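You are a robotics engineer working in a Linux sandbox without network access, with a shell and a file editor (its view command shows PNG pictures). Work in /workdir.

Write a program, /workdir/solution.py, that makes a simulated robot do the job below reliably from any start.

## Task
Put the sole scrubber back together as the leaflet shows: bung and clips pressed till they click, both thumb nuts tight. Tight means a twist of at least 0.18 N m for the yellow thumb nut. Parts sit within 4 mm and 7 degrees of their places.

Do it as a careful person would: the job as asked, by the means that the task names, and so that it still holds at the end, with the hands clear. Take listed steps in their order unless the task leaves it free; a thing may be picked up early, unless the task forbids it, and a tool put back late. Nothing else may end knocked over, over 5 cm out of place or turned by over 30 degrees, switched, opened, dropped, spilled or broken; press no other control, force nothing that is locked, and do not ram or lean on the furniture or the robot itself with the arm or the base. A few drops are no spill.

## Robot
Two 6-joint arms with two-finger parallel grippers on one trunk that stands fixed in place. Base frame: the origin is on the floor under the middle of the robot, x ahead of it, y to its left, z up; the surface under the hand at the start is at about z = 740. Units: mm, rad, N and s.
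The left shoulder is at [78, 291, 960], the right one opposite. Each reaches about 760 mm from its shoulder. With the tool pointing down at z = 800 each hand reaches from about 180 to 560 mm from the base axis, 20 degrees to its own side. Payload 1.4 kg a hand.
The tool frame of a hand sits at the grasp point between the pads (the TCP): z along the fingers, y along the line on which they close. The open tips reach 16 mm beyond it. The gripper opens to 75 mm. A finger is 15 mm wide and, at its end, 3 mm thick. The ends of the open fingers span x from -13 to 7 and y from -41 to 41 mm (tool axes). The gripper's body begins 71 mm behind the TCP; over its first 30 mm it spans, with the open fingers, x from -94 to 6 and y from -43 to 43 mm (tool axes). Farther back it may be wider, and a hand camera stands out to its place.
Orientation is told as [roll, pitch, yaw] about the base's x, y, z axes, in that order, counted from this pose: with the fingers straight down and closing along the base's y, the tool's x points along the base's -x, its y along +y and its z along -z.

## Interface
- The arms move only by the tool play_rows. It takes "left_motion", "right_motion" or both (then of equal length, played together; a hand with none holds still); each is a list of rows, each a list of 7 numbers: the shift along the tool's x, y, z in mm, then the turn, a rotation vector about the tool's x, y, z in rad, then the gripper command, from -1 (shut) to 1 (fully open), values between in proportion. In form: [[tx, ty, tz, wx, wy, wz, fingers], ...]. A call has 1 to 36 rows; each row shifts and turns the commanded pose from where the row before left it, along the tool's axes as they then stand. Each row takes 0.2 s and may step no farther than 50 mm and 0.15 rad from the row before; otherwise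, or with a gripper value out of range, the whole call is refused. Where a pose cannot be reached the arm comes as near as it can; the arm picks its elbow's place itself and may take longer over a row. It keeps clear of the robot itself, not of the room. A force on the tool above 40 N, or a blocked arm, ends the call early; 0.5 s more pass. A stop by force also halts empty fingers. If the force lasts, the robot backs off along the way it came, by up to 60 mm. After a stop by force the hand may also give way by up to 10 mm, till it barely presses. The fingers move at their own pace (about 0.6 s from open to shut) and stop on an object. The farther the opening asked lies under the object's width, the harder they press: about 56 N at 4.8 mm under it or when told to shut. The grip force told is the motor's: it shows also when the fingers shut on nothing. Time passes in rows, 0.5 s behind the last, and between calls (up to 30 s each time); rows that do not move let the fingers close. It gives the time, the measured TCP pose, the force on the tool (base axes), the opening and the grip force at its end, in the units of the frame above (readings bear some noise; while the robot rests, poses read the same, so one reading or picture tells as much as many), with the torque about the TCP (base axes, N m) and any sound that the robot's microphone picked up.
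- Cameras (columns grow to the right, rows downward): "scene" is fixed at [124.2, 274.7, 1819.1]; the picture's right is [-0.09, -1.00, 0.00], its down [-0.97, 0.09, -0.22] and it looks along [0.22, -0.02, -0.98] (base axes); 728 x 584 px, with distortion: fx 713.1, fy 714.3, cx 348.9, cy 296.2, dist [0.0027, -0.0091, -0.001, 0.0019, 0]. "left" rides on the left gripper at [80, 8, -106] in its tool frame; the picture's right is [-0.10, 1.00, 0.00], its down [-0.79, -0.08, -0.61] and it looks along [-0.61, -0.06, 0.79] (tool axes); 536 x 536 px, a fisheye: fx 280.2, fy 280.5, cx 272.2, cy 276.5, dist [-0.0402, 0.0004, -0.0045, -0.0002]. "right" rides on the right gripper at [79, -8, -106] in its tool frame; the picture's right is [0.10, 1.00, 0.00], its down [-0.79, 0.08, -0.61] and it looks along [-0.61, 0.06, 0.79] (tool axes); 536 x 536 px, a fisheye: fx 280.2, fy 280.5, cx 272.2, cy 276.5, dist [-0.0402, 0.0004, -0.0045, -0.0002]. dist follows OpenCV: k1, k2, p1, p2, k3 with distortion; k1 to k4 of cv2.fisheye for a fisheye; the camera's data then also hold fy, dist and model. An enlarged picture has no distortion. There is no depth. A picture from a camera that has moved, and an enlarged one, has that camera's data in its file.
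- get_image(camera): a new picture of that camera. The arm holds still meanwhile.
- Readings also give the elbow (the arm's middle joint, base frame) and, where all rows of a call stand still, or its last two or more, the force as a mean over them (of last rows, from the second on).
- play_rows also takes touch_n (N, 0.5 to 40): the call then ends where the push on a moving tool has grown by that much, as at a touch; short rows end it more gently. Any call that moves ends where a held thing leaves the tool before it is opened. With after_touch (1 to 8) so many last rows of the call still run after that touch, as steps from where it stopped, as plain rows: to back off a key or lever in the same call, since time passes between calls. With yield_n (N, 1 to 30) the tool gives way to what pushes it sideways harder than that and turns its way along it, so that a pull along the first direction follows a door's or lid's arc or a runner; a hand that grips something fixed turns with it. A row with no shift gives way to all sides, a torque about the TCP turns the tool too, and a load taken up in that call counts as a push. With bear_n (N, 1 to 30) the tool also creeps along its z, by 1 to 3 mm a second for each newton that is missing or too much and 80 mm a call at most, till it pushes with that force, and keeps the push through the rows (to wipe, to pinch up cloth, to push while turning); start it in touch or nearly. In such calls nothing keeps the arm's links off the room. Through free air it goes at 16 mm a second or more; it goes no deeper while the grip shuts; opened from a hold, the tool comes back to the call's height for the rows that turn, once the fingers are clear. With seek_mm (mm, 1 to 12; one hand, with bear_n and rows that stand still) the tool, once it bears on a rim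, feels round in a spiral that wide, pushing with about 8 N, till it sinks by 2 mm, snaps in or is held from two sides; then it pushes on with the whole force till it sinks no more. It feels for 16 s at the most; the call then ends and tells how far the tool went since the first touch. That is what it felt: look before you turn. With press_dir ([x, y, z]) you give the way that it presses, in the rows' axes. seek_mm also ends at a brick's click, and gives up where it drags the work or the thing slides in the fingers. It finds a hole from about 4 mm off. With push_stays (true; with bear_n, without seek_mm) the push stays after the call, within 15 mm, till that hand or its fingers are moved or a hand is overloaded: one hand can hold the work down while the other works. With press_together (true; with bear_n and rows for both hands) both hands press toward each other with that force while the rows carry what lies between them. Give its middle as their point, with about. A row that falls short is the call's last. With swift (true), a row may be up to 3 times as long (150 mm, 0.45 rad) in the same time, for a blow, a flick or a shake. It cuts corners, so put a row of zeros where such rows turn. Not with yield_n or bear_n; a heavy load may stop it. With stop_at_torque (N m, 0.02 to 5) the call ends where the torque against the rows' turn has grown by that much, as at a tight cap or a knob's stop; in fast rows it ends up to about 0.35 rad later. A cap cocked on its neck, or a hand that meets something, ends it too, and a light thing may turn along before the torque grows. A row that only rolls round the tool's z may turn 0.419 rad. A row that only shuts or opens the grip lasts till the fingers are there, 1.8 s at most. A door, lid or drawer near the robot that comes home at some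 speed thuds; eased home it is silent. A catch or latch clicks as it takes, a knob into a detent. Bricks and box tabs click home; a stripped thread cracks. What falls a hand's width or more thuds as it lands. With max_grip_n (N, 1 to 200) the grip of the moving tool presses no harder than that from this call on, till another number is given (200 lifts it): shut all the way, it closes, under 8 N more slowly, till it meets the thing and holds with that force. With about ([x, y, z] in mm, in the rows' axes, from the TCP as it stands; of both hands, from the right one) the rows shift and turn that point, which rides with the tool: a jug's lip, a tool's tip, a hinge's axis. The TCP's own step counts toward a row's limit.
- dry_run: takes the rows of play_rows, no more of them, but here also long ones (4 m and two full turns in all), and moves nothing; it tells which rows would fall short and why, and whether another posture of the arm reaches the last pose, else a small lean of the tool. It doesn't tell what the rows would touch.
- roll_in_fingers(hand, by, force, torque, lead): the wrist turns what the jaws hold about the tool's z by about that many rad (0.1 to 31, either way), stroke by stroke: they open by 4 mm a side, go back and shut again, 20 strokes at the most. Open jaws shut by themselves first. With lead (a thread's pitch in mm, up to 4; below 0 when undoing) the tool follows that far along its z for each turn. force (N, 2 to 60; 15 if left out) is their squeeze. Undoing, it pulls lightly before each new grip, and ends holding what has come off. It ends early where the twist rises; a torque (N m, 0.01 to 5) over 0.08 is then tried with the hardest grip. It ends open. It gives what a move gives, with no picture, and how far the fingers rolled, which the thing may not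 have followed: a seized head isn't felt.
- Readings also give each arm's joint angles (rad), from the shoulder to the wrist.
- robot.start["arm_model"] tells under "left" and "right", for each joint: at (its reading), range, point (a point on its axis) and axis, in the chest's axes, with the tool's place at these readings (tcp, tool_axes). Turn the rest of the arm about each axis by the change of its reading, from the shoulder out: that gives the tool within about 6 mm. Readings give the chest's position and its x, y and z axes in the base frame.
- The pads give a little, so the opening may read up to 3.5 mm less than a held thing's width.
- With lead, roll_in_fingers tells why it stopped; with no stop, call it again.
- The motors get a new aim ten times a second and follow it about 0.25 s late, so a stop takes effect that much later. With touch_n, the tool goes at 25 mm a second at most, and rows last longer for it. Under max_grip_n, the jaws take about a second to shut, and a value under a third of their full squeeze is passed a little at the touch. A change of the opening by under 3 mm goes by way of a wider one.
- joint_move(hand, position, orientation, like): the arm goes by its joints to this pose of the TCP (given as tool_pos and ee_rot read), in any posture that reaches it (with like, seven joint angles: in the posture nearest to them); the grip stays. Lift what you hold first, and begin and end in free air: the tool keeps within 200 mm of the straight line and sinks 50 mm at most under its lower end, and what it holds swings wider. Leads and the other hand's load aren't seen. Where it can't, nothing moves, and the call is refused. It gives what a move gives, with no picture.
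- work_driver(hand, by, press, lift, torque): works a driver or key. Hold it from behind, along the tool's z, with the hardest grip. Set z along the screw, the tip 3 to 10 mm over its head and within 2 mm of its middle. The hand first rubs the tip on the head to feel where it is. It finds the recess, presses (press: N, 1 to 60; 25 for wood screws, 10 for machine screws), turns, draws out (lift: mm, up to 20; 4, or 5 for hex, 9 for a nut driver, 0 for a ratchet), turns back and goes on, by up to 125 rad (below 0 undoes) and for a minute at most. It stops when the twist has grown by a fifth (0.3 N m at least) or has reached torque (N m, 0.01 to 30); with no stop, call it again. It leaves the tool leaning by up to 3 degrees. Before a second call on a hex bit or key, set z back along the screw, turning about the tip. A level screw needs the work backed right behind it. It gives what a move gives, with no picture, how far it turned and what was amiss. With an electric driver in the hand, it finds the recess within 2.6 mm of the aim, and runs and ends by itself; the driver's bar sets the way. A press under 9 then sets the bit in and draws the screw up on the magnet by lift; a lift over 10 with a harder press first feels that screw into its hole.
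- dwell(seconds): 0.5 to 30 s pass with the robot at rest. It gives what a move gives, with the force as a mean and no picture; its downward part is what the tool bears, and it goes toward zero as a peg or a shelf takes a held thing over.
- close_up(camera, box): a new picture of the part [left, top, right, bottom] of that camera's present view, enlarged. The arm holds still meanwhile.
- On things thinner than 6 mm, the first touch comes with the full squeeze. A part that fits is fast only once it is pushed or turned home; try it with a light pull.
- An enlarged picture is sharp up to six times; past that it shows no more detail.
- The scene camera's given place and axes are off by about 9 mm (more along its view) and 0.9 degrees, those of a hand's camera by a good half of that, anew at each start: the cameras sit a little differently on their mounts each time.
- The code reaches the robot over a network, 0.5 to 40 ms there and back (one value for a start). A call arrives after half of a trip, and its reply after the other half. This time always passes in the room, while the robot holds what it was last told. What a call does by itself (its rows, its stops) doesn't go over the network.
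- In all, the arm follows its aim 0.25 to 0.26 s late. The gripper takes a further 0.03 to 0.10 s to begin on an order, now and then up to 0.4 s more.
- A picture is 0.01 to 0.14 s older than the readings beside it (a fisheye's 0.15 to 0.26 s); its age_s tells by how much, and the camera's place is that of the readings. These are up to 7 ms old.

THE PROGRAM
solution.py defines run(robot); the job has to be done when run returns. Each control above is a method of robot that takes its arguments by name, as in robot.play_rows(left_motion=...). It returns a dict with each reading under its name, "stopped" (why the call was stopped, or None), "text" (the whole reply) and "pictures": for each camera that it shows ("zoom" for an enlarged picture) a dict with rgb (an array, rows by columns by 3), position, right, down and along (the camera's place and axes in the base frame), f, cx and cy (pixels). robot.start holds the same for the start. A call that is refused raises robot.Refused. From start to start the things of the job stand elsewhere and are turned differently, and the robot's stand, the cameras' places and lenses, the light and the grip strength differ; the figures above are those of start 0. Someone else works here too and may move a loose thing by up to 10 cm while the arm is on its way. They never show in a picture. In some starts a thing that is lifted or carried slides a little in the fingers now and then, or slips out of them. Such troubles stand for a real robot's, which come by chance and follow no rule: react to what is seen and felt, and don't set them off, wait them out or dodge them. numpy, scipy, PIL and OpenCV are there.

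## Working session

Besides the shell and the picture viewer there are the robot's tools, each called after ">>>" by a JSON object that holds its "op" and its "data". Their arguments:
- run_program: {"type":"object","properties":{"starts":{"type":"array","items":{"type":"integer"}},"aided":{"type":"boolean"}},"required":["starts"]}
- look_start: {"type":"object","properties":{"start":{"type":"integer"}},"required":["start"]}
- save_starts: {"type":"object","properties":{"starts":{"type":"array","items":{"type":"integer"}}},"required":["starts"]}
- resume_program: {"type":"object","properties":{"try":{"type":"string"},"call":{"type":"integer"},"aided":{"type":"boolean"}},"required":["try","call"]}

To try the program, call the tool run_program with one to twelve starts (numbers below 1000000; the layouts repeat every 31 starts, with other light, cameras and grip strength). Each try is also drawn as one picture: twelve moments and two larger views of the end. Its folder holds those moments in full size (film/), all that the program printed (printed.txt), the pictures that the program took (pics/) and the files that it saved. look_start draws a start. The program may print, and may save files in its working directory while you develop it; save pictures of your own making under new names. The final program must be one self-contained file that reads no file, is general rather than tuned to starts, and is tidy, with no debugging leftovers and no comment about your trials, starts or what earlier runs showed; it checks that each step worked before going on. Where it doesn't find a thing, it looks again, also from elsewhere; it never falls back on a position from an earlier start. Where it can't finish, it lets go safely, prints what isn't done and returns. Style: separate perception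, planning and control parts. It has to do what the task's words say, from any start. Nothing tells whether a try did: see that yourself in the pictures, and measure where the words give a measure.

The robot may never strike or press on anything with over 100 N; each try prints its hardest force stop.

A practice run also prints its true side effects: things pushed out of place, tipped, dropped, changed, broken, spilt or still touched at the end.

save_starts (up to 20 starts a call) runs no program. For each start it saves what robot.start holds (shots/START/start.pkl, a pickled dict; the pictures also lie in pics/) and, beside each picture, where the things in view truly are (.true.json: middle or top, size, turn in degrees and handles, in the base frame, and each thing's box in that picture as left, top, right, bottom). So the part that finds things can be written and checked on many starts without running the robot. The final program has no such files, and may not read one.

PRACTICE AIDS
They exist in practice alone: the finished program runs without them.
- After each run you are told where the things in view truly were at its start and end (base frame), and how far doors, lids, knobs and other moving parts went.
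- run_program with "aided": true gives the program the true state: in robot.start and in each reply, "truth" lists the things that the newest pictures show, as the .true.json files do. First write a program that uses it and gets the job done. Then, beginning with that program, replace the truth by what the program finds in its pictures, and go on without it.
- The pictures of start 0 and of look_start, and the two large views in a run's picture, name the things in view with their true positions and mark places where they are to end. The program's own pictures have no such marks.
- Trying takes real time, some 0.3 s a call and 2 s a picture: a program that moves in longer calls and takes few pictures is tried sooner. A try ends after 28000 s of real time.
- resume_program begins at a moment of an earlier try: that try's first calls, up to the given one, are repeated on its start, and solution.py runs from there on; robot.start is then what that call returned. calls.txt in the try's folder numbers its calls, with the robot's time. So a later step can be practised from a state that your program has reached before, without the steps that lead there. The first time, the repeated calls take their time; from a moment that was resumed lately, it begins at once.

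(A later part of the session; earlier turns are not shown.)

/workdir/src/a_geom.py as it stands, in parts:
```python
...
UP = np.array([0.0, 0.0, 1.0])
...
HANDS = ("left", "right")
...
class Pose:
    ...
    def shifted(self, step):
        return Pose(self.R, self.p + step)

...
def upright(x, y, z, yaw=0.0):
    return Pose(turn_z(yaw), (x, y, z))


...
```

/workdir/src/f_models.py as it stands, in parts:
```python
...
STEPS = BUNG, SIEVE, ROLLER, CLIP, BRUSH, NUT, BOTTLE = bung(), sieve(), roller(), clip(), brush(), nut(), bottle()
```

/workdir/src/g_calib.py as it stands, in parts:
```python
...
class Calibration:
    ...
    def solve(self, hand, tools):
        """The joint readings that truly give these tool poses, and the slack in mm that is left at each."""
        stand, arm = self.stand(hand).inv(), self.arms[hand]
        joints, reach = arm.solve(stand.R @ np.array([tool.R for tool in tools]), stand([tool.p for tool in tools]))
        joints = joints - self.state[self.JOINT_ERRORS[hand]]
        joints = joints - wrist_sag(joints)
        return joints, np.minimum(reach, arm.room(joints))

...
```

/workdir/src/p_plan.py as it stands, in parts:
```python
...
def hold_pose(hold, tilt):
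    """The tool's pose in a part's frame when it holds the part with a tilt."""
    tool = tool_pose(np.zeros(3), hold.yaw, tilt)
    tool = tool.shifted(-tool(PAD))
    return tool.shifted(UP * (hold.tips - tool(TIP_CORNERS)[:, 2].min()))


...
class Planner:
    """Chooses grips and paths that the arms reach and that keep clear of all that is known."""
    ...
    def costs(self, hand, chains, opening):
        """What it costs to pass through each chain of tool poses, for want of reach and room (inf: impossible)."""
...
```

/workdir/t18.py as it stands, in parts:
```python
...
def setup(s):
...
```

```bash
cd /workdir && cat src/g_calib.py src/h_find.py
```

```text
# =============================================================================
# Perception: where the hands and cameras truly are
# =============================================================================


def read_pose(reply, hand):
    return Pose(Rotation.from_euler("xyz", reply[hand + "_ee_rot"]).as_matrix() @ TOOL_DOWN, reply[hand + "_tool_pos"])


@dataclass
class Capture:
    """A hand camera's picture with the arm's joints and opening at that moment."""
    hand: str
    joints: np.ndarray
    opening: float
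    picture: dict
    white: np.ndarray


def wrist_sag(joints):
    """How far the wrist's joints give under the gripper's weight."""
    sag = np.zeros_like(joints)
    sag[..., 3] = 0.0165 * np.sin(joints[..., 1:4].sum(axis=-1))
    sag[..., 4] = 0.0107 * np.cos(joints[..., 4])
    return sag


class Calibration:
    """A Kalman filter for the scrubber's place (x, y, z, yaw) and for each arm's joint, foot and camera errors."""

    JOINT_ERRORS = {"left": slice(4, 10), "right": slice(18, 24)}
    FOOT_ERRORS = {"left": slice(10, 12), "right": slice(24, 26)}
    CAMERA_ERRORS = {"left": slice(12, 18), "right": slice(26, 32)}
    CAMERA_SPREAD = spread_of(0.009, 7.0)
    STEPS = np.eye(32) * 1e-4

    def __init__(self, start):
        self.arms = {hand: Kinematics(start, hand) for hand in HANDS}
        self.mounts = {hand: read_pose(start, hand).inv() @ View(start["pictures"][hand]).pose for hand in HANDS}
        self.state = np.zeros(32)
        self.state[2] = TABLE_HEIGHT - TABLE
        self.covariance = np.diag(np.square([50, 50, 4, 0.1] + ([0.03] * 6 + [0.014] * 2 + [0] * 6) * 2))
        for hand in HANDS:
            self.covariance[self.CAMERA_ERRORS[hand], self.CAMERA_ERRORS[hand]] = self.CAMERA_SPREAD

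    def stand(self, hand=None, state=None):
        """The robot's base frame in the work frame, as it leans for one of the arms."""
        state = self.state if state is None else state
        lean = Pose().turned((*state[self.FOOT_ERRORS[hand]], 0), self.arms[hand].foot) if hand else Pose()
        return upright(*state[:4]).inv() @ lean

    def tool(self, hand, joints, state=None):
        errors = (self.state if state is None else state)[self.JOINT_ERRORS[hand]] + wrist_sag(joints)
        return self.stand(hand, state) @ self.arms[hand].tool_at(joints + errors)

    def camera(self, hand, joints, state=None):
        error = (self.state if state is None else state)[self.CAMERA_ERRORS[hand]]
        return self.tool(hand, joints, state) @ Pose().nudged(error).inv() @ self.mounts[hand]

    def solve(self, hand, tools):
        """The joint readings that truly give these tool poses, and the slack in mm that is left at each."""
        stand, arm = self.stand(hand).inv(), self.arms[hand]
        joints, reach = arm.solve(stand.R @ np.array([tool.R for tool in tools]), stand([tool.p for tool in tools]))
        joints = joints - self.state[self.JOINT_ERRORS[hand]]
        joints = joints - wrist_sag(joints)
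        return joints, np.minimum(reach, arm.room(joints))

    def shot(self, capture):
        view = View(capture.picture)
        view.pose = self.camera(capture.hand, capture.joints)
        return Shot(view, capture.white, [(gripper_solids(capture.opening), self.tool(capture.hand, capture.joints)),
                                          (TRUNK, self.stand())])

    def moved(self, hand, travel):
        """The joints' errors change a little with the way that they travel."""
        errors = self.JOINT_ERRORS[hand]
        self.covariance[errors, errors] += np.diag(np.minimum(travel / 0.5, 1) * 0.002 ** 2)

    def set_camera(self, hand, fingers):
        """Takes the camera's error from a fit of the fingers in the tool's frame."""
        errors = self.CAMERA_ERRORS[hand]
        self.state[errors] = fingers.pose.twist
        self.covariance[errors, errors] = fingers.covariance + spread_of(0.002, 0.5)

    def set_scrubber(self, pose):
        """Moves the work frame to a first guess of the scrubber's pose."""
        placed = self.stand().inv() @ pose
        self.state[[0, 1, 3]] = *placed.p[:2], placed.yaw

    def observe(self, capture, scrubber):
        """Learns from a fit of the scrubber in a capture's shot, unless it disagrees with all that is known."""
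        in_camera = self.camera(capture.hand, capture.joints).inv() @ scrubber.pose

        def misfit(state):
            return (self.camera(capture.hand, capture.joints, state) @ in_camera).twist

        noise, state = scrubber.covariance + spread_of(0.0015, 0.25), self.state
        for _ in range(3):
            error = misfit(state)
            slopes = np.stack([(misfit(state + step) - error) / 1e-4 for step in self.STEPS], 1)
            error += slopes @ (self.state - state)
            doubt = np.linalg.inv(slopes @ self.covariance @ slopes.T + noise)
            gain = self.covariance @ slopes.T @ doubt
            state = self.state - gain @ error
        self.last = misfit(self.state), error @ doubt @ error  #DEV
        if error @ doubt @ error > 80:
            return False
        self.state, self.covariance = state, self.covariance - gain @ slopes @ self.covariance
        self.covariance = (self.covariance + self.covariance.T) / 2
        return True

    def doubt(self, capture):
        """By how many rad the scrubber may lie off its expected place in a capture."""
        camera = self.camera(capture.hand, capture.joints)
        slopes = np.stack([(camera @ self.camera(capture.hand, capture.joints, self.state + step).inv()).twist / 1e-4
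                           for step in self.STEPS], 1)
        spread = np.diag(slopes @ self.covariance @ slopes.T)
        return math.sqrt(spread[:3].sum() / 4 + spread[3:].sum() / (camera.p @ camera.p))


def fit_fingers(calibration, captures):
    """Fits the open fingers in the tool's frame, on what stays dark through several captures."""
    view = View(captures[0].picture)
    view.pose = calibration.mounts[captures[0].hand]
    light = np.max([capture.picture["rgb"] / capture.white for capture in captures], axis=0)
    view.rgb = np.clip(light * 200, 0, 255).astype(np.uint8)
    shot = Shot(view, np.full(3, 200, np.float32))
    fingers = Shape(DARK, finger_solids(WIDE_OPEN) + palm_solids(WIDE_OPEN)[:3])
    shifts = grid(both_ways(9, 1.5), both_ways(9, 1.5), both_ways(18, 2)) @ view.pose.R.T
    start, _ = search([shot], fingers, [Pose()], shifts, 1500)
    return fit_shape(shot, fingers, Pose(), Calibration.CAMERA_SPREAD, (8, 6, 4, 3, 3), start)


# =============================================================================
# Perception: finding things
# =============================================================================


@dataclass(eq=False)
class Thing:
    """Something that was seen, and how well it matched its kind."""
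    kind: Kind
    pose: Pose
    score: float

    @property
    def middle(self):
        return self.pose(self.kind.middle)


class Plan:
    """A level patch of ground as a grid of points, onto which the images of several shots are laid."""

    def __init__(self, shots, x, y, level, step):
        self.shots, self.step = shots, step
        columns, rows = np.arange(*x, step), np.arange(*y, step)
        self.points = grid(columns, rows, [level]).reshape(len(columns), len(rows), 3)

    def blend(self, image_of):
        """The mean of the shots' images, the near and steep ones counting most, and where any shows the ground."""
        total, weight = np.zeros(self.points.shape[:2], np.float32), np.zeros(self.points.shape[:2], np.float32)
        for shot in self.shots:
            values, seen = shot.look_up(image_of(shot), self.points)
            worth = seen * view_worth(shot, self.points)
            total, weight = total + worth * values, weight + worth
        return total / (weight + 1e-6), weight > 0.01

    def peaks(self, shape, size, count):
        """Places where a shape's stain stands out in a patch of about that size, the clearest first."""
        values, seen = self.blend(shape.stain)
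        inner, outer, cover = (cv2.GaussianBlur(np.float32(image), (0, 0), share * size / self.step)
                               for image, share in ((values, 0.3), (values, 0.8), (seen, 0.8)))
        standout = (inner - outer / np.maximum(cover, 0.3)) * seen
        tops = np.nonzero((standout == ndimage.maximum_filter(standout, round(size / self.step))) & (standout > 0.06))
        return self.points[tops][np.argsort(-standout[tops])[:count]]


def view_worth(shot, points):
    """How well a shot would show things at some points: the nearer and the steeper, the better."""
    offset = shot.eye - points
    distance = np.linalg.norm(offset, axis=-1)
    return np.minimum(shot.view.focal[0] / distance, 1.5) ** 2 * (offset[..., 2] / distance) ** 2


def find_scrubber(shot):
    """A first guess of the scrubber's pose, with its studs away from the origin, and its likeness."""
    best = Pose(), -1.0
    for x, y, _ in Plan([shot], (100, 1000), (-900, 900), -15, 20).peaks(SCRUBBER, 220, 2):
        poses = [upright(x, y, 0, math.atan2(y, x) - math.pi / 2 + yaw) for yaw in both_ways(1.4, 0.14)]
        pose, _ = search([shot], SCRUBBER, poses, level_shifts(72, 12), 400)
        found = search([shot], SCRUBBER, [pose.turned(UP * yaw) for yaw in both_ways(0.1, 0.05)], level_shifts(12, 4), 900)
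        best = max(best, found, key=lambda pair: pair[1])
    return best


def fit_scrubber(shot, doubt, lean=0.06):
    """Fits the scrubber, which may lie `doubt` rad off its place as the camera sees it."""
    start, radii = Pose(), (10, 6, 4, 3)
    if doubt > 0.015:
        start, radii = search_round_eye(shot, SCRUBBER, start, min(2.5 * doubt, 0.16))[0], (16, 10, 6, 4, 3)
    return fit_shape(shot, SCRUBBER, start, spread_of((lean, lean, 0.06), 15.0), radii)


def find_leaflet(shots):
    """The leaflet's pose behind the scrubber, and its likeness."""
    poses = [upright(0, 0, TABLE, yaw) @ SHEET for yaw in both_ways(0.1, 0.1)]
    shifts = grid(both_ways(500, 14), np.arange(60, 260, 14), [0])
    ranked = sorted(((search([shot], LEAFLET, poses, shifts, 250), shot) for shot in shots), key=lambda pair: -pair[0][1])
    (pose, _), best = ranked[0][0], [shot for _, shot in ranked[:3]]
    pose, score = search(best, LEAFLET, [pose.turned(UP * yaw) for yaw in both_ways(0.1, 0.02)], level_shifts(21, 3), 600)
    return pose @ SHEET.inv(), score


def find_board(plan):
    """The draining board as a solid: the wooden patch nearest to the scrubber, or None."""
    wooden = plan.blend(lambda shot: shot.image(WOOD, 1))[0] > 0.45
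    labels, count = ndimage.label(ndimage.binary_opening(wooden, iterations=2))
    patches = [plan.points[labels == label] for label in range(1, count + 1)]
    patches = [patch for patch in patches if len(patch) * plan.step ** 2 > 5000]
    if not patches:
        return None
    patch = min(patches, key=lambda patch: np.linalg.norm(patch.mean(axis=0)))
    middle, size, angle = cv2.minAreaRect(np.float32(patch[:, :2]))
    outline = cv2.boxPoints((middle, (size[0] + plan.step, size[1] + plan.step), angle))
    return Solid([(x, y, z) for x, y in outline for z in (TABLE, BOARD_TOP)])


def match_rest(shot, kind, rest, place, level, reach):
    """The likeliest pose for a thing that rests one way within reach of a place, and its likeness."""
    if isinstance(kind.shape, Dots):
        plane = upright(*place[:2], level)
        pose, _ = kind.shape.search(shot, plane, 0.6 * kind.shape.size + reach, np.arange(0, math.pi, 0.07), 1.5)
        pose, score = kind.shape.search(shot, pose, 0.6 * kind.shape.size, both_ways(0.05, 0.02), 1.0)
        return pose, min(score / 0.8, 1)
    on_end = abs(rest[2, 2]) > 0.5
    yaws = ROUND if not on_end else ROUND[:1] if kind.alike is ROUND else ROUND[:12]
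    step = max(kind.shape.size / 16, reach / 5)
    poses = [kind.resting(yaw @ rest, *place[:2], level) for yaw in yaws]
    pose, _ = search([shot], kind.shape, poses, level_shifts(reach, step), 200)
    poses = [pose.turned(UP * yaw, pose(kind.middle)) for yaw in (both_ways(0.17, 0.085) if len(yaws) > 1 else [0])]
    return search([shot], kind.shape, poses, level_shifts(step, step / 3), 600)


def identify(shots, kind, place, level, reach):
    """The likeliest way for a thing of a kind to rest within reach of a place, going by some shots, the best first."""
    best = None
    for rest in kind.rests:
        found = [match_rest(shot, kind, rest, place, level, reach) for shot in shots]
        score = np.average([score for _, score in found], weights=[view_worth(shot, place) for shot in shots])
        if best is None or score > best.score + (0.04 if best.pose.lean < 0.1 else 0):
            best = Thing(kind, found[0][0], score)
        if best.score > 0.84 or best.score < 0.3:
            break
    return best


def best_shots(shots, place, size, count):
    """The shots that show most of a thing of some size at a place, and show it best."""
    around = place + grid(*[(-size / 2, size / 2)] * 2, (0, size / 2))
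    worth = [shot.look_up(shot.view.rgb, around)[1].mean() ** 3 * view_worth(shot, place) for shot in shots]
    return [shots[index] for index in np.argsort(worth)[::-1][:count] if worth[index] > 0.1 * max(worth)]


def fit_part(shot, kind, guess, tight, loose):
    """Fits a part near a guess, with the looser of two spreads only where that plainly does better."""
    reach = np.clip(3 * shot.scale(guess.p), 5, 26)
    radii = np.geomspace(reach, 3.5, 5)
    near = fit_shape(shot, kind.shape, guess, tight, radii)
    far = fit_shape(shot, kind.shape, guess, loose, radii, near.pose)
    return far if far.share > near.share + 0.1 else near


def fit_resting(shot, thing):
    """Fits a thing that rests on its level, or leans a little."""
    axes = thing.pose.R.T
    return fit_part(shot, thing.kind, thing.pose, spread_of((0.004, 0.004, 0.15), (5, 5, 1.5), axes),
                    spread_of(0.15, 6, axes))


def fit_held(shot, kind, tool, grip):
    """Fits a part between the fingers, where it may have slid; `grip` is its pose in the tool's frame."""
    guess, axes = tool @ grip, grip.R.T
    tight, loose = spread_of(0.005, (1.5, 1, 1.5), axes), spread_of((0.04, 0.15, 0.04), (4, 1, 4), axes)
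    fit = fit_part(shot, kind, guess, tight, loose)
    if fit.share < 0.6:
        swung = [guess.turned(tool.R[:, 1] * angle, tool(PAD)) for angle in both_ways(0.6, 0.1)]
        slid = search([shot], kind.shape, swung, grid(both_ways(12, 1.5), [0], both_ways(16, 2)) @ tool.R.T)[0]
        fit = max(fit, fit_part(shot, kind, slid, loose, loose), key=lambda fit: fit.share)
    return fit


class World:
    """What is known of the table: the leaflet, the board, the loose things and the parts that sit in their seats."""

    def __init__(self):
        self.backdrop = [([LEAFLET_BODY, WALL], upright(-150, 100, TABLE)), ([LEAFLET_BODY], upright(-350, 100, TABLE))]
        self.extent = (-520, 520), (-290, 290)
        self.board, self.loose, self.seated = None, [], []

    def set_leaflet(self, pose):
        """Until it is found, the leaflet is taken to be wherever it might stand."""
        self.backdrop = [([LEAFLET_BODY], pose), ([WALL], upright(0, pose.p[1], TABLE))]
        self.extent = self.extent[0], (pose.p[1] - 365, pose.p[1] + 150)

    def free_seats(self, kind):
        return [seat for seat in kind.seats if not any(taken is seat for _, taken in self.seated)]

    def candidates(self, kind):
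        """The loose things of a kind, the surest first."""
        return sorted((thing for thing in self.loose if thing.kind is kind), key=lambda thing: -thing.score)

    def level_at(self, place):
        return BOARD_TOP if self.board and self.board.depth(vec(*place[:2], TABLE + 4)) < 0 else TABLE

    def assembled(self):
        return [(kind.body, seat) for kind, seat in self.seated]

    def screens(self):
        return [(SCRUBBER_BODY, Pose()), *self.backdrop, *self.assembled()]

    def bodies(self, without=None):
        things = [thing for kind in STEPS for thing in self.candidates(kind)[:len(self.free_seats(kind))]]
        return [(thing.kind.body, thing.pose) for thing in things if thing is not without]

    def obstacles(self, without=None):
        return [([TABLE_TOP] + [self.board] * bool(self.board), Pose()), *self.screens(), *self.bodies(without)]

    def plan(self, shots, level):
        return Plan(shots, *self.extent, level, 4.0)

    def take_in(self, shots, kind):
        """Notes the things of a kind that some shots show, in place of those that were known there."""
        size = np.median(kind.shape.high - kind.shape.low)
        level = TABLE + (60 if kind is BOTTLE else kind.resting(np.eye(3), 0, 0, 0)(kind.middle)[2] + 3)
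        seen = []
        for place in self.plan(shots, level).peaks(kind.shape, size, len(kind.seats) + 2):
            clearest = best_shots(shots, place, size, 2)
            if clearest:
                seen.append(identify(clearest, kind, place, self.level_at(place), 0.3 * kind.shape.size + 5))
        self.loose = [thing for thing in self.loose
                      if thing.kind is not kind or not any(in_plain_sight(shot, thing) for shot in shots)]
        for thing in seen:
            self.note(thing)

    def note(self, new):
        """Keeps a thing, unless something that matches better stands in its place."""
        twins = [old for old in self.candidates(new.kind)
                 if np.linalg.norm((old.middle - new.middle)[:2]) < 0.5 * new.kind.shape.size + 5]
        if new.score > 0.62 and all(new.score > old.score - 0.03 for old in twins):
            self.loose = [thing for thing in self.loose if thing not in twins] + [new]


def in_plain_sight(shot, thing):
    corners = thing.pose(thing.kind.corners[thing.kind.corners[:, 2] > thing.kind.middle[2]])
    seen = shot.view.inside(shot.view.project(corners), 25) & ~shot.hides(corners, 6.0)
    return seen.all() and view_worth(shot, thing.middle) > 0.4
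```

```bash
cd /workdir && cat src/e_track.py; cat nv.sh build.py
```

```text
# =============================================================================
# Perception: fitting shapes to pictures
# =============================================================================


def white_of(rgb):
    """The colour that plain light grey has in a picture."""
    pixels = rgb[::4, ::4].reshape(-1, 3).astype(np.float32)
    high = pixels.max(axis=1)
    grey = (high - pixels.min(axis=1) < 0.22 * high) & (high > np.percentile(high, 55)) & (high < 250)
    return np.median(pixels[grey], axis=0) if grey.sum() > 50 else np.full(3, 150, np.float32)


def sample(image, pixels):
    flat = np.asarray(pixels, np.float32).reshape(-1, 2)
    values = ndimage.map_coordinates(image, flat[:, ::-1].T, order=1, mode="nearest")
    return values.reshape(np.shape(pixels)[:-1])


class Shot:
    """A placed view with the screens, as (solids, pose) pairs, that may hide things in it."""

    CELL = 4

    def __init__(self, view, white, screens=()):
        self.view, self.white, self.screens = view, white, list(screens)
        self.images, self.depth = {}, None

    @property
    def eye(self):
        return self.view.pose.p

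    def behind(self, screens):
        """The same picture with further screens."""
        other = Shot(self.view, self.white, self.screens + list(screens))
        other.images = self.images
        return other

    def image(self, colour, blur=0.0, evened=False):
        """How strongly each pixel shows a colour, 1 being its usual strength; `evened` makes shadows count less."""
        if "tones" not in self.images:
            hue, saturation, value = cv2.split(cv2.cvtColor(self.view.rgb / self.white, cv2.COLOR_RGB2HSV))
            self.images["tones"] = hue, saturation * value, (self.view.rgb / self.white).mean(axis=2)
        if (colour, blur, evened) not in self.images:
            hue, chroma, brightness = self.images["tones"]
            if blur:
                image = cv2.GaussianBlur(np.clip(self.image(colour), 0, 1), (0, 0), blur)
            elif evened:
                image = 1.7 * self.image(colour) / (self.image(colour) + 0.7)
            elif colour.hue is None:
                image = np.clip(1 - (brightness + colour.width * chroma) / colour.strength, 0, 1)
            else:
                apart = np.abs(hue - colour.hue)
                image = np.clip(3 - 2 * np.minimum(apart, 360 - apart) / colour.width, 0, 1) * chroma / colour.strength
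            self.images[colour, blur, evened] = image.astype(np.float32)
        return self.images[colour, blur, evened]

    def scale(self, point):
        """Pixels per millimetre at a point."""
        pixels = self.view.project(point + np.vstack([np.zeros(3), self.view.pose.R.T[:2]]))
        return np.linalg.norm(pixels[1:] - pixels[0], axis=1).mean()

    def reach(self, rays, swell):
        reach = np.full(len(rays), np.inf)
        for solids, pose in self.screens:
            reach = np.minimum(reach, cast(solids, pose.inv()(self.eye), rays @ pose.R, swell)[0])
        return reach

    def hides(self, points, swell=1.5):
        return self.reach(unit(points - self.eye), swell) < np.linalg.norm(points - self.eye, axis=1) - swell

    def look_up(self, image, points):
        """An image's values at many points, and which of them are in sight."""
        if self.depth is None:
            columns, rows = (np.arange(0, size, self.CELL) + self.CELL / 2 for size in self.view.size)
            rays = self.view.rays_of(grid(columns, rows)) @ self.view.pose.R.T
            self.depth = self.reach(rays, 1.0).reshape(len(columns), len(rows))
        local = self.view.pose.inv()(points)
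        pixels = self.view.pixels_of(local)
        seen = self.view.inside(pixels) & (local[..., 2] > 0)
        column, row = np.moveaxis(np.round(pixels * seen[..., None]).astype(int), -1, 0)
        seen &= np.linalg.norm(local, axis=-1) < self.depth[column // self.CELL, row // self.CELL] + 8
        return image[row, column], seen

    def flattened(self, image, plane, half, step):
        """An image laid onto the x-y plane of a pose, with where it is in sight and the points that it stands for."""
        ticks = both_ways(half, step)
        points = plane(grid(ticks, ticks, [0])).reshape(len(ticks), len(ticks), 3)
        values, seen = self.look_up(image, points)
        return values * seen, seen, points


class Matches:
    """Points of a shape, each tied along a direction in the picture to the pixel where it was found."""

    def __init__(self, view, points, found, normals, weights, expected, ragged=False):
        self.view, self.points, self.found, self.normals = view, points, found, normals
        self.weights, self.expected, self.ragged = weights, expected, ragged

    def misfit(self, pose, swell=0.0):
        """How far each point is off, if ragged outlines seem wider than the shape's by `swell`."""
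        return np.sum((self.view.project(pose(self.points)) - self.found) * self.normals, axis=1) - swell * self.ragged


class Shape:
    """Solids that show one colour, whose edges may be clearer in another.

    If they may be `shadowed`, either of two faces can be the brighter one.
    """

    def __init__(self, colour, solids, shadowed=False, edge_colour=None):
        self.colour, self.solids, self.shadowed, self.edge_colour = colour, solids, shadowed, edge_colour or colour
        corners = np.vstack([solid.corners for solid in solids])
        self.low, self.high = corners.min(axis=0), corners.max(axis=0)
        self.middle, self.size = (self.low + self.high) / 2, (self.high - self.low).max()

    def stain(self, shot):
        """An image in which the shape makes a bright patch."""
        return shot.image(self.colour, 1)

    def probes(self, eye, count):
        """Points on and round the shape, as seen from an eye, with the shade expected at each."""
        rim = 0.2 * np.median(self.high - self.low)
        aims = np.random.default_rng(0).uniform(self.low - rim, self.high + rim, (count, 3))
        rays = unit(aims - eye)
        reach, shade = cast(self.solids, eye, rays)
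        nearest = min(np.linalg.norm(self.middle - eye) - 0.3 * self.size, reach.min())
        points = eye + rays * np.where(np.isfinite(reach), reach, nearest)[:, None]
        return points[np.isfinite(shade)], shade[np.isfinite(shade)]

    def match(self, shot, pose, radius):
        """Ties each piece of visible edge to the nearest fitting step in the picture."""
        view = shot.view
        eye, scale = pose.inv()(shot.eye), shot.scale(pose(self.middle))
        outlines = [solid.outline(eye, np.clip(5 / scale, 0.8, 5)) for solid in self.solids]
        points, along, length = (np.concatenate(column) for column in zip(*outlines))
        grain = np.repeat([max(solid.fuzz * scale, 1) for solid in self.solids], [len(piece[0]) for piece in outlines])
        across = unit(np.cross(unit(points - eye), along) + 1e-9)
        reach, shade = cast(self.solids, eye, unit(np.vstack([points + 0.25 * across, points - 0.25 * across]) - eye))
        step = np.nan_to_num(np.subtract(*shade.reshape(2, -1)))
        either_way = self.shadowed & (shade.reshape(2, -1).min(axis=0) > 0.5)
        pixels = view.project(pose(points))
        keep = reach.reshape(2, -1).max(axis=0) > np.linalg.norm(points - eye, axis=1) - 1.5
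        keep &= (np.abs(step) > 0.25) & view.inside(pixels, 3)
        keep[keep] = ~shot.hides(pose(points[keep]))
        points, along, across, length, step, pixels, grain, either_way = (
            values[keep] for values in (points, along, across, length, step, pixels, grain[:, None], either_way))
        tangents = view.project(pose(points + along)) - pixels
        stretch = np.linalg.norm(tangents, axis=1) + 1e-9
        tangents /= stretch[:, None]
        normals = tangents[:, ::-1] * (1, -1)
        normals *= np.sign(np.sum((view.project(pose(points + across)) - pixels) * normals, axis=1) * step)[:, None]
        image = shot.image(self.edge_colour, evened=self.shadowed)
        offsets, slopes = nearest_steps(image, pixels, tangents * grain, normals * grain, radius, either_way)
        expected = np.abs(step) * np.minimum(length * stretch / 4, 1.0) / np.sqrt(grain[:, 0])
        weights = expected * np.clip(slopes / (0.12 * np.abs(step)) - 0.25, 0, 1)
        found = pixels + offsets[:, None] * normals * grain
        return Matches(view, points, found, normals / grain, weights, expected, grain[:, 0] > 1)


class Dots(Shape):
    """A plate with dark dots on its top face."""

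    def __init__(self, colour, solids, dots, radius):
        super().__init__(colour, solids)
        self.dots, self.radius = dots, radius
        self.window = grid(both_ways(2 * radius, 0.5), both_ways(2 * radius, 0.5), [0])
        self.window = self.window[np.linalg.norm(self.window, axis=1) < 1.8 * radius]

    def stain(self, shot):
        specks = cv2.morphologyEx(shot.image(self.colour), cv2.MORPH_TOPHAT, np.ones((6, 6), np.uint8))
        return np.clip(specks / 0.04 - 1, 0, 2) * (shot.image(self.colour, 3) < 0.6)

    def match(self, shot, pose, radius):
        """Ties each visible dot to the middle of the dark spot beside it."""
        view, image = shot.view, shot.image(self.colour)
        dots = self.dots[view.inside(view.project(pose(self.dots)), 8)]
        dots = dots[~shot.hides(pose(dots), self.radius + 1)]
        spots, off_middle = dots.copy(), np.linalg.norm(self.window, axis=1) / self.radius
        for _ in range(3):
            dark = sample(image, view.project(pose(spots[:, None] + self.window)))
            plate = np.median(dark[:, off_middle > 1.3], axis=1)
            contrast = np.percentile(dark, 88, axis=1) - plate
            mass = np.clip((dark - plate[:, None]) / (contrast[:, None] + 1e-3) - 0.3, 0, 0.4) + 1e-6
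            spots += mass @ self.window / mass.sum(axis=1, keepdims=True)
        roundness = mass[:, off_middle < 0.8].mean(axis=1) - mass[:, off_middle > 1.3].mean(axis=1)
        weights = np.clip(contrast / 0.06 - 0.5, 0, 1) * np.clip(roundness / 0.1 - 2, 0, 1)
        return Matches(view, np.repeat(dots, 2, axis=0), np.repeat(view.project(pose(spots)), 2, axis=0),
                       np.tile(np.eye(2), (len(dots), 1)), np.repeat(2 * weights, 2), np.full(2 * len(dots), 2.0))

    def search(self, shot, plane, half, yaws, step):
        """The best match of the dots on the plane of a pose, among turns about its z, and its likeness."""
        level = self.dots[0, 2]
        dark, seen, points = shot.flattened(shot.image(self.colour), plane @ upright(0, 0, level), half, step)
        dark = cv2.GaussianBlur(dark.astype(np.float32), (0, 0), 1.0 / step)
        disc = cv2.getStructuringElement(cv2.MORPH_ELLIPSE, (2 * round(1.7 * self.radius / step) + 1,) * 2)
        spots = np.minimum(cv2.morphologyEx(dark, cv2.MORPH_TOPHAT, disc), 0.2) * cv2.erode(seen.astype(np.uint8), disc)
        reach = round(0.55 * self.size / step)
        rough = np.random.default_rng(0).normal(0, 0.02, spots.shape).astype(np.float32)
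        best = plane, -1.0
        for yaw in yaws:
            stamp = np.zeros((2 * reach + 1,) * 2, np.float32)
            for x, y, _ in self.dots @ turn_z(yaw).T / step + reach:
                cv2.circle(stamp, (round(16 * y), round(16 * x)), round(16 * self.radius / step), 1.0, -1, shift=4)
            _, score, _, (column, row) = cv2.minMaxLoc(cv2.matchTemplate(spots + rough, stamp, cv2.TM_CCOEFF_NORMED))
            if score > best[1]:
                best = Pose(plane.R @ turn_z(yaw), points[row + reach, column + reach]) @ upright(0, 0, -level), score
        return best


def nearest_steps(image, pixels, tangents, normals, radius, either_way):
    """How far along each normal the image rises (or, `either_way`, changes) most steeply nearby, and how steeply."""
    offsets = both_ways(radius + 2, 0.5)
    lines = pixels[:, None] + offsets[:, None] * normals[:, None]
    profile = sum(sample(image, lines + k * tangents[:, None]) for k in both_ways(1.4, 0.7)) / 5
    slope = ndimage.gaussian_filter1d(profile, 1.6, axis=1, order=1, mode="nearest") * 2
    slope[either_way] = np.abs(slope[either_way])
    peaks = np.zeros_like(slope)
    peaks[:, 1:-1] = slope[:, 1:-1] * ((slope[:, 1:-1] >= slope[:, :-2]) & (slope[:, 1:-1] > slope[:, 2:]))
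    best = np.clip(np.argmax(peaks * np.exp(-0.5 * (offsets / (0.8 * radius)) ** 2), axis=1), 1, len(offsets) - 2)
    rows = np.arange(len(best))
    before, peak, after = (slope[rows, best + k] for k in (-1, 0, 1))
    shift = np.clip(0.5 * (before - after) / np.minimum(before - 2 * peak + after, -1e-9), -1, 1)
    return offsets[best] + 0.5 * shift, peaks[rows, best]


@dataclass
class Fit:
    """A pose, the share of the shape's edges that were found there, their amount, and the pose's covariance."""
    pose: Pose
    share: float
    amount: float
    covariance: np.ndarray


def spread_of(angles, lengths, axes=np.eye(3)):
    """The covariance of a pose that may be off by so much about and along some axes."""
    both = np.kron(np.eye(2), axes)
    return both @ np.diag(np.square([*np.broadcast_to(angles, 3), *np.broadcast_to(lengths, 3)])) @ both.T


def fit_shape(shot, shape, guess, spread, radii, start=None):
    """Refines a shape's pose; `spread` is the guess's covariance in the shape's axes, `radii` are in pixels."""
    trust = block_diag(np.linalg.inv(spread), 2.0)
    change = np.append((guess.inv() @ (start or guess)).twist, 0.0)
    steps = np.diag([1e-4] * 3 + [1e-2] * 4)

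    def misfit(change):
        return matches.misfit(guess.nudged(change[:6]), change[6])

    for radius in radii:
        matches = shape.match(shot, guess.nudged(change[:6]), radius)
        if matches.weights.sum() < 3:
            return Fit(guess.nudged(change[:6]), 0.0, 0.0, spread)
        error = misfit(change)
        slopes = np.stack([(misfit(change + step) - error) / step.max() for step in steps], 1)
        move = np.zeros(7)
        for scale in np.geomspace(radius / 2, max(radius / 8, 0.45), 5):
            firm = matches.weights / (1 + ((error + slopes @ move) / scale) ** 2) ** 2 / (3 * scale) ** 2
            sure = (slopes.T * firm) @ slopes + trust
            move = -np.linalg.solve(sure, (slopes.T * firm) @ error + trust @ change)
        change = change + move
    amount = matches.weights[np.abs(misfit(change)) < max(1.2, radii[-1] / 2.5)].sum()
    DEV["swell"] = change[6]  #DEV
    return Fit(guess.nudged(change[:6]), amount / matches.expected.sum(), amount, np.linalg.inv(sure)[:6, :6])


def likeness(shot, shape, points, shade):
    """Correlation of the picture with the expected shades for stacks of probes, less where they are hidden."""
    blur = np.clip(round(0.02 * shape.size * shot.scale(points.reshape(-1, 3).mean(axis=0))), 1, 3)
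    values, seen = shot.look_up(shot.image(shape.colour, blur), points)
    share = seen / (seen.sum(axis=-1, keepdims=True) + 1e-6)
    values = values - np.sum(share * values, axis=-1, keepdims=True)
    shade = shade - np.sum(share * shade, axis=-1, keepdims=True)
    scatter = (np.sum(share * values ** 2, axis=-1) + 0.006) * (np.sum(share * shade ** 2, axis=-1) + 0.003)
    return np.sum(share * values * shade, axis=-1) / np.sqrt(scatter) * np.minimum(seen.mean(axis=-1) / 0.6, 1) ** 0.5


def search(shots, shape, poses, shifts, count=300):
    """The most likely among some poses, each moved by some shifts, and its likeness."""
    best = poses[0], -1.0
    for pose in poses:
        scores = np.zeros(len(shifts))
        for shot in shots:
            points, shade = shape.probes(pose.inv()(shot.eye), count)
            scores += likeness(shot, shape, pose(points) + shifts[:, None], shade) / len(shots)
        if scores.max() > best[1]:
            best = pose.shifted(shifts[scores.argmax()]), scores.max()
    return best


def level_shifts(reach, step):
    return grid(both_ways(reach, step), both_ways(reach, step), [0])


def search_round_eye(shot, shape, guess, reach):
    """The most likely among turns of a guess round the camera, by up to `reach` rad, and its likeness."""
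    points, shade = shape.probes(guess.inv()(shot.eye), 900)
    spokes, best = guess(points) - shot.eye, np.zeros(3)
    for ticks in (both_ways(reach, reach / 4), both_ways(reach / 6, reach / 12)):
        turns = best + grid(ticks, ticks, ticks)
        turned = spokes @ np.swapaxes(Rotation.from_rotvec(turns).as_matrix(), 1, 2)
        scores = likeness(shot, shape, shot.eye + turned, shade)
        best = turns[scores.argmax()]
    return guess.turned(best, shot.eye), scores.max()
#!/bin/bash
# nv.sh RUN [from-call] : compact notes
grep -v "route\|  base l\|  base r\|CHECKP\|^left\|^right\|^chest\|^the \|^ *File\|^    [~a-z]\|STOPPED" runs/$1/notes.txt | awk -v f=${2:-27} -v t=${3:-9999} '{ if (match($0,/^\[ *[0-9]+/)) c=substr($0,2,RLENGTH-1)+0; if (c>=f && c<=t) print }' | sed -e 's/; the commanded pose is now the measured one//g' -e 's/ {.*//' -e 's/  */ /g' | cut -c1-${W:-215}
"""build.py [exp/main.py]: development build with harness;  build.py final: the plain program."""
import sys,glob,os,re
head=open('/workdir/src/0_head.py').read() if os.path.exists('/workdir/src/0_head.py') else ''
text=head+''.join(open(f).read() for f in sorted(glob.glob('/workdir/src/[a-x]_*.py')))
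if sys.argv[1:]==['final']:
    text=''.join(l for l in (text+open('/workdir/src/z_main.py').read()).splitlines(True) if not l.rstrip().endswith('#DEV'))
else:
    if os.path.exists('/workdir/src/z_main.py'): text+=open('/workdir/src/z_main.py').read()
    text+=open('/workdir/exp/harness.py').read()
    text+=open(sys.argv[1]).read() if len(sys.argv)>1 else '\n\nrun = harnessed(run)\n'
open('/workdir/solution.py','w').write(text)
```

```bash
cd /workdir && cat t18.py && cat dev.py | head -80 && ls runs | tail -5
```

```text
from viz import *
import time
B=pickle.load(open('/workdir/tmp/bases.pkl','rb'))
NAMES={'red drain bung':BUNG,'steel sieve':SIEVE,'blue roller brush':ROLLER,'orange axle clip':CLIP,'black side brush':BRUSH,'yellow thumb nut':NUT,'green soap bottle':BOTTLE}
def setup(s):
    d=loadstart(s); cal=Calibration(d); x,y,yaw=B[s]; cal.state[[0,1,3]]=x,y,yaw; S=cal.stand(); w=World(); w.set_leaflet(upright(-240,114,TABLE))
    for t in truth(s):
        P=S@upright(*t['centre'][:2],740,math.radians(t['yaw']))
        if t['name']=='leaflet' and abs(P.p[0])<500: w.set_leaflet(P@upright(0,-72,0))
        if 'draining' in t['name']: w.board=block((-t['size'][0]/2,t['size'][0]/2),(-t['size'][1]/2,t['size'][1]/2),(0,9)).placed(P)
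        if t['name'] in NAMES:
            k=NAMES[t['name']]; R=turn_z(math.radians(t['yaw']))
            if k is CLIP and t['tilt']>60: R=R@ON_SIDE
            w.loose.append(Thing(k,S@k.resting(R,*t['centre'][:2],t['foot_top_z'][0] if k is not ROLLER else t['centre'][2]-23),1))
    return cal,w
if __name__=='__main__':
  for s in map(int,sys.argv[1:]) if len(sys.argv)>1 else range(31):
    cal,w=setup(s); line=f'{s:2d} {B[s][0]:.0f},{B[s][1]:.0f} '; t0=time.time()
    for k in STEPS:
        for n in range(len(k.seats)):
            c=w.candidates(k)
            if not c: line+=' ---- |'; w.seated.append((k,w.free_seats(k)[0])); continue
            P=Planner(cal,w,c[0]); r=P.choose(c[0],w.free_seats(k)); w.loose.remove(c[0])
            if r:
                pick,seat,turned=r; tl=math.degrees(pick.tilt)
                line+=f' {k.name.split()[-1][:3]} {pick.hand[0]}{tl:.0f} {P.last_cost:.1f}|'
            else: seat=w.free_seats(k)[0]; line+=f' {k.name.split()[-1][:3]} NONE{c[0].pose.p[:2].round()}|'
            w.seated.append((k,seat))
    print(line,round(time.time()-t0),flush=True)
import sys,json,glob,pickle,os
sys.path.insert(0,'/workdir/src')
for f in sorted(glob.glob('/workdir/src/[a-x]_*.py')): exec(compile(open(f).read(),f,'exec'))
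np.set_printoptions(precision=2,suppress=True,linewidth=170)
def loadpic(f):
    d=json.load(open(f[:-4]+'.json')); d['rgb']=cv2.imread(f)[:,:,::-1]; return d
def loadview(f): return View(loadpic(f))
def loadstart(s): return pickle.load(open(f'/workdir/shots/{s}/start.pkl','rb'))
def truth(s):
    seen={}
    for f in glob.glob(f'/workdir/shots/{s%31}/pics/*.true.json'):
        for t in json.load(open(f))['things']: seen[(t['name'],tuple(t['centre']))]=t
    return list(seen.values())
def montage(ims,cols,out,size=None):
    if size: ims=[cv2.resize(i,None,fx=size/max(i.shape[:2]),fy=size/max(i.shape[:2]),interpolation=cv2.INTER_AREA) for i in ims]
    H=max(i.shape[0] for i in ims);W=max(i.shape[1] for i in ims)
    rows=(len(ims)+cols-1)//cols
    M=np.zeros((rows*H,cols*W,3),np.uint8)
    for k,im in enumerate(ims): M[k//cols*H:k//cols*H+im.shape[0],k%cols*W:k%cols*W+im.shape[1]]=im
    cv2.imwrite(out,M[:,:,::-1])
exec(compile(open('/workdir/exp/harness.py').read(),'/workdir/exp/harness.py','exec'))
class Replay:
    """Serves a try's recorded replies in order."""
    class Refused(Exception): pass
    def __init__(s,run,calls=0):
        D=pickle.load(open(f'/workdir/runs/{run}/log.pkl','rb')); s.start=D['start']; s.log={c:(n,kw,r) for c,n,kw,r in D['log']}; s.calls=calls; DEV['robot']=s
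    def reply(s,c):
        r=s.log[c][2]; return {**r,'pictures':{k:{**p,'rgb':cv2.imdecode(p['rgb'],1)} for k,p in r['pictures'].items()}}
    def __getattr__(s,name):
        def call(**kw):
            s.calls+=1; assert s.log[s.calls][0]==name,(s.calls,name,s.log[s.calls][0]); return s.reply(s.calls)
        return call
010_start29
011_start29
012_start13
012_start18
012_start29
```

View /workdir/start0/pics/000_scene.png

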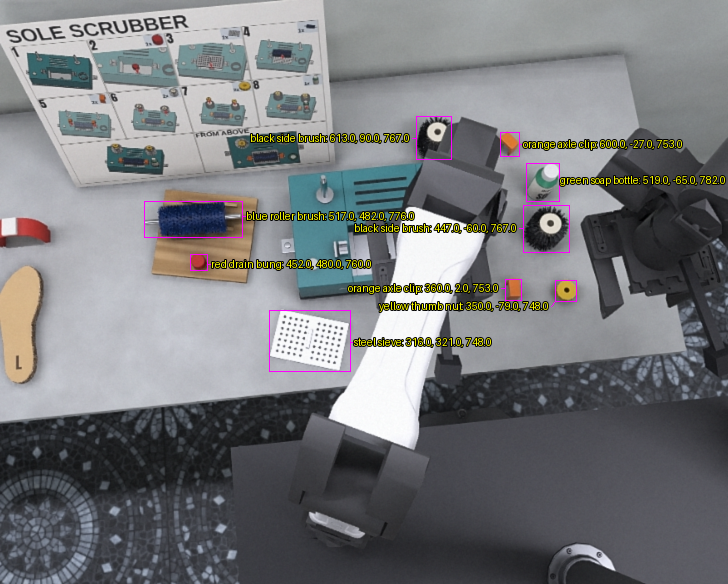

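```bash
cd /workdir
cat > t30.py <<'E'
from t18 import *
for s in range(31):
    cal,w=setup(s); w.loose=[t for t in w.loose if t.kind is BOTTLE]
    w.seated=[(k,seat) for k in STEPS[:5] for seat in k.seats]
    P=Planner(cal,w); line=f'{s:2d} '
    for seat in NUT.seats:
        best=[]
        for hand in HANDS:
            res=[]
            for tilt in np.radians([-15,0,7.5,15,22.5,30,37.5,45,52.5,60]):
                yaws=np.arange(48)*math.pi/24
                tools=[seat@upright(0,0,0,y)@hold_pose(NUT.holds[0],tilt) for y in yaws]
                c=P.costs(hand,[[t,t.shifted(UP*13)] for t in tools],29+12)
                q=cal.solve(hand,tools)[0]
                ok=c<1.6; run=0;m=0
                for i in range(96):
                    j=i%48
                    if ok[j] and run and np.abs(q[j]-q[j-1]).max()<0.5: run+=1
                    else: run=int(ok[j])
                    m=max(m,run)
                res.append(max(m-1,0)*7.5)
            best.append((max(res),hand[0],res))
        b=max(best); line+=f' {b[1]} '+' '.join(f'{int(r):3d}' for r in b[2])+' |'
    print(line,flush=True)
E
time python3 t30.py
```

```text
 0  l  45 240 225 225 210 187 180 172 150 150 | l  30  37 225 180 180 165 165 165 127 120 |
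 1  l  60 240 232 225 210 210 195 180 172 157 | r  45 232 232 225 210 187 180 172 165 157 |
 2  l  75 240 232 225 210 202 195 180 157 150 | l  52 240 225 225 210 210 195 180 120 120 |
 3  l  22   7   0 135 150 157 157 157 150 150 | r   0   0   0   0  52 105 120 127 135 142 |
 4  l  52 240 225 225 210 210 195 180 172 165 | r  37  45 232 202 187 172 172 165 157 157 |
 5  l  37  67 232 217 187 180 172 172 150 150 | l  22  15   0 150 150 157 157 150 120 120 |
 6  l  30  37 232 187 172 172 172 157 135 135 | l  30  45 232 195 180 172 165 165 135 135 |
 7  l  22   7   0 142 157 157 157 157 150 142 | l   7   0   0   0  82 120 127 135 120 120 |
 8  l  15   0   0  37 127 142 142 150 150 142 | r  22  15   0 150 157 157 157 157 150 150 |
 9  l  52 240 225 225 210 202 187 180 165 165 | r  22  15   0 157 157 157 157 157 157 150 |
10  l   7   0   0   0  82 112 127 135 142 142 | r   0   0   0   0   0   0  67  97 112 120 |
11  l  22   0   0  82 142 142 150 157 150 150 | r  15   0   0   0 120 135 142 150 150 150 |
12  l  67 232 232 217 217 202 195 187 157 150 | l  52 232 232 217 217 187 187 172 127 120 |
13  l  37  75 225 225 195 180 180 165 135 135 | l  37 105 225 225 210 195 180 165 142 142 |
14  l   7   0   0   0  67 112 127 127 142 142 | r   0   0   0   0   0  52  97 112 120 127 |
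15  r  30  30 105 180 172 165 165 157  97  97 | r  82 240 225 225 210 210 195 180 172 165 |
16  l  60 240 225 225 210 210 195 180 142 135 | l  67 232 232 225 217 202 195 187 142 142 |
17  r   0   0   0   0   0   0  30  75  45  52 | r  37  67 225 217 195 180 180 165 165 157 |
18  l   0   0   0   0   0  82 112 127 127 127 | r   0   0   0   0   0  52  90 112 120 127 |
19  r   0   0   0   0  67 112 127 135 105 105 | r  30  52 225 202 180 180 165 165 165 157 |
20  l  82 240 232 225 210 202 195 180 165 157 | l  52 232 232 225 217 195 180 180 120 120 |
21  l  60 240 232 225 217 210 195 180 157 157 | l  37  60 232 217 187 180 172 172 120 120 |
22  r   0   0   0   0  30  97 120 127  67  67 | r  67 232 232 217 217 202 195 187 172 157 |
23  l   7   0   0   0  97 120 135 135 150 150 | r  22   7   0 127 150 157 157 157 157 150 |
24  l  37  60 225 210 187 180 172 165 165 157 | r   0   0   0   0  37  97 120 127 135 135 |
25  l   7   0   0   0 105 135 135 150 150 150 | r   0   0   0   0   0  75 105 120 127 135 |
26  r  22  15   0 135 150 150 150 150  97  97 | r  67 232 232 217 217 202 195 187 172 165 |
27  l  52 232 232 217 217 187 187 172 150 142 | l  37  67 232 217 187 180 172 172 127 127 |
28  l  15   0   0   0 120 135 150 150 150 150 | l   0   0   0   0   0  67 105 112 105 105 |
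29  l  45 240 225 225 210 195 180 180 165 165 | l  22   0   0 112 142 157 157 157 112 105 |
30  l  30  52 225 195 180 172 165 165 165 150 | r  45 105 232 225 202 187 180 172 165 157 |
real	0m13.827s
user	0m13.574s
sys	0m0.138s
```

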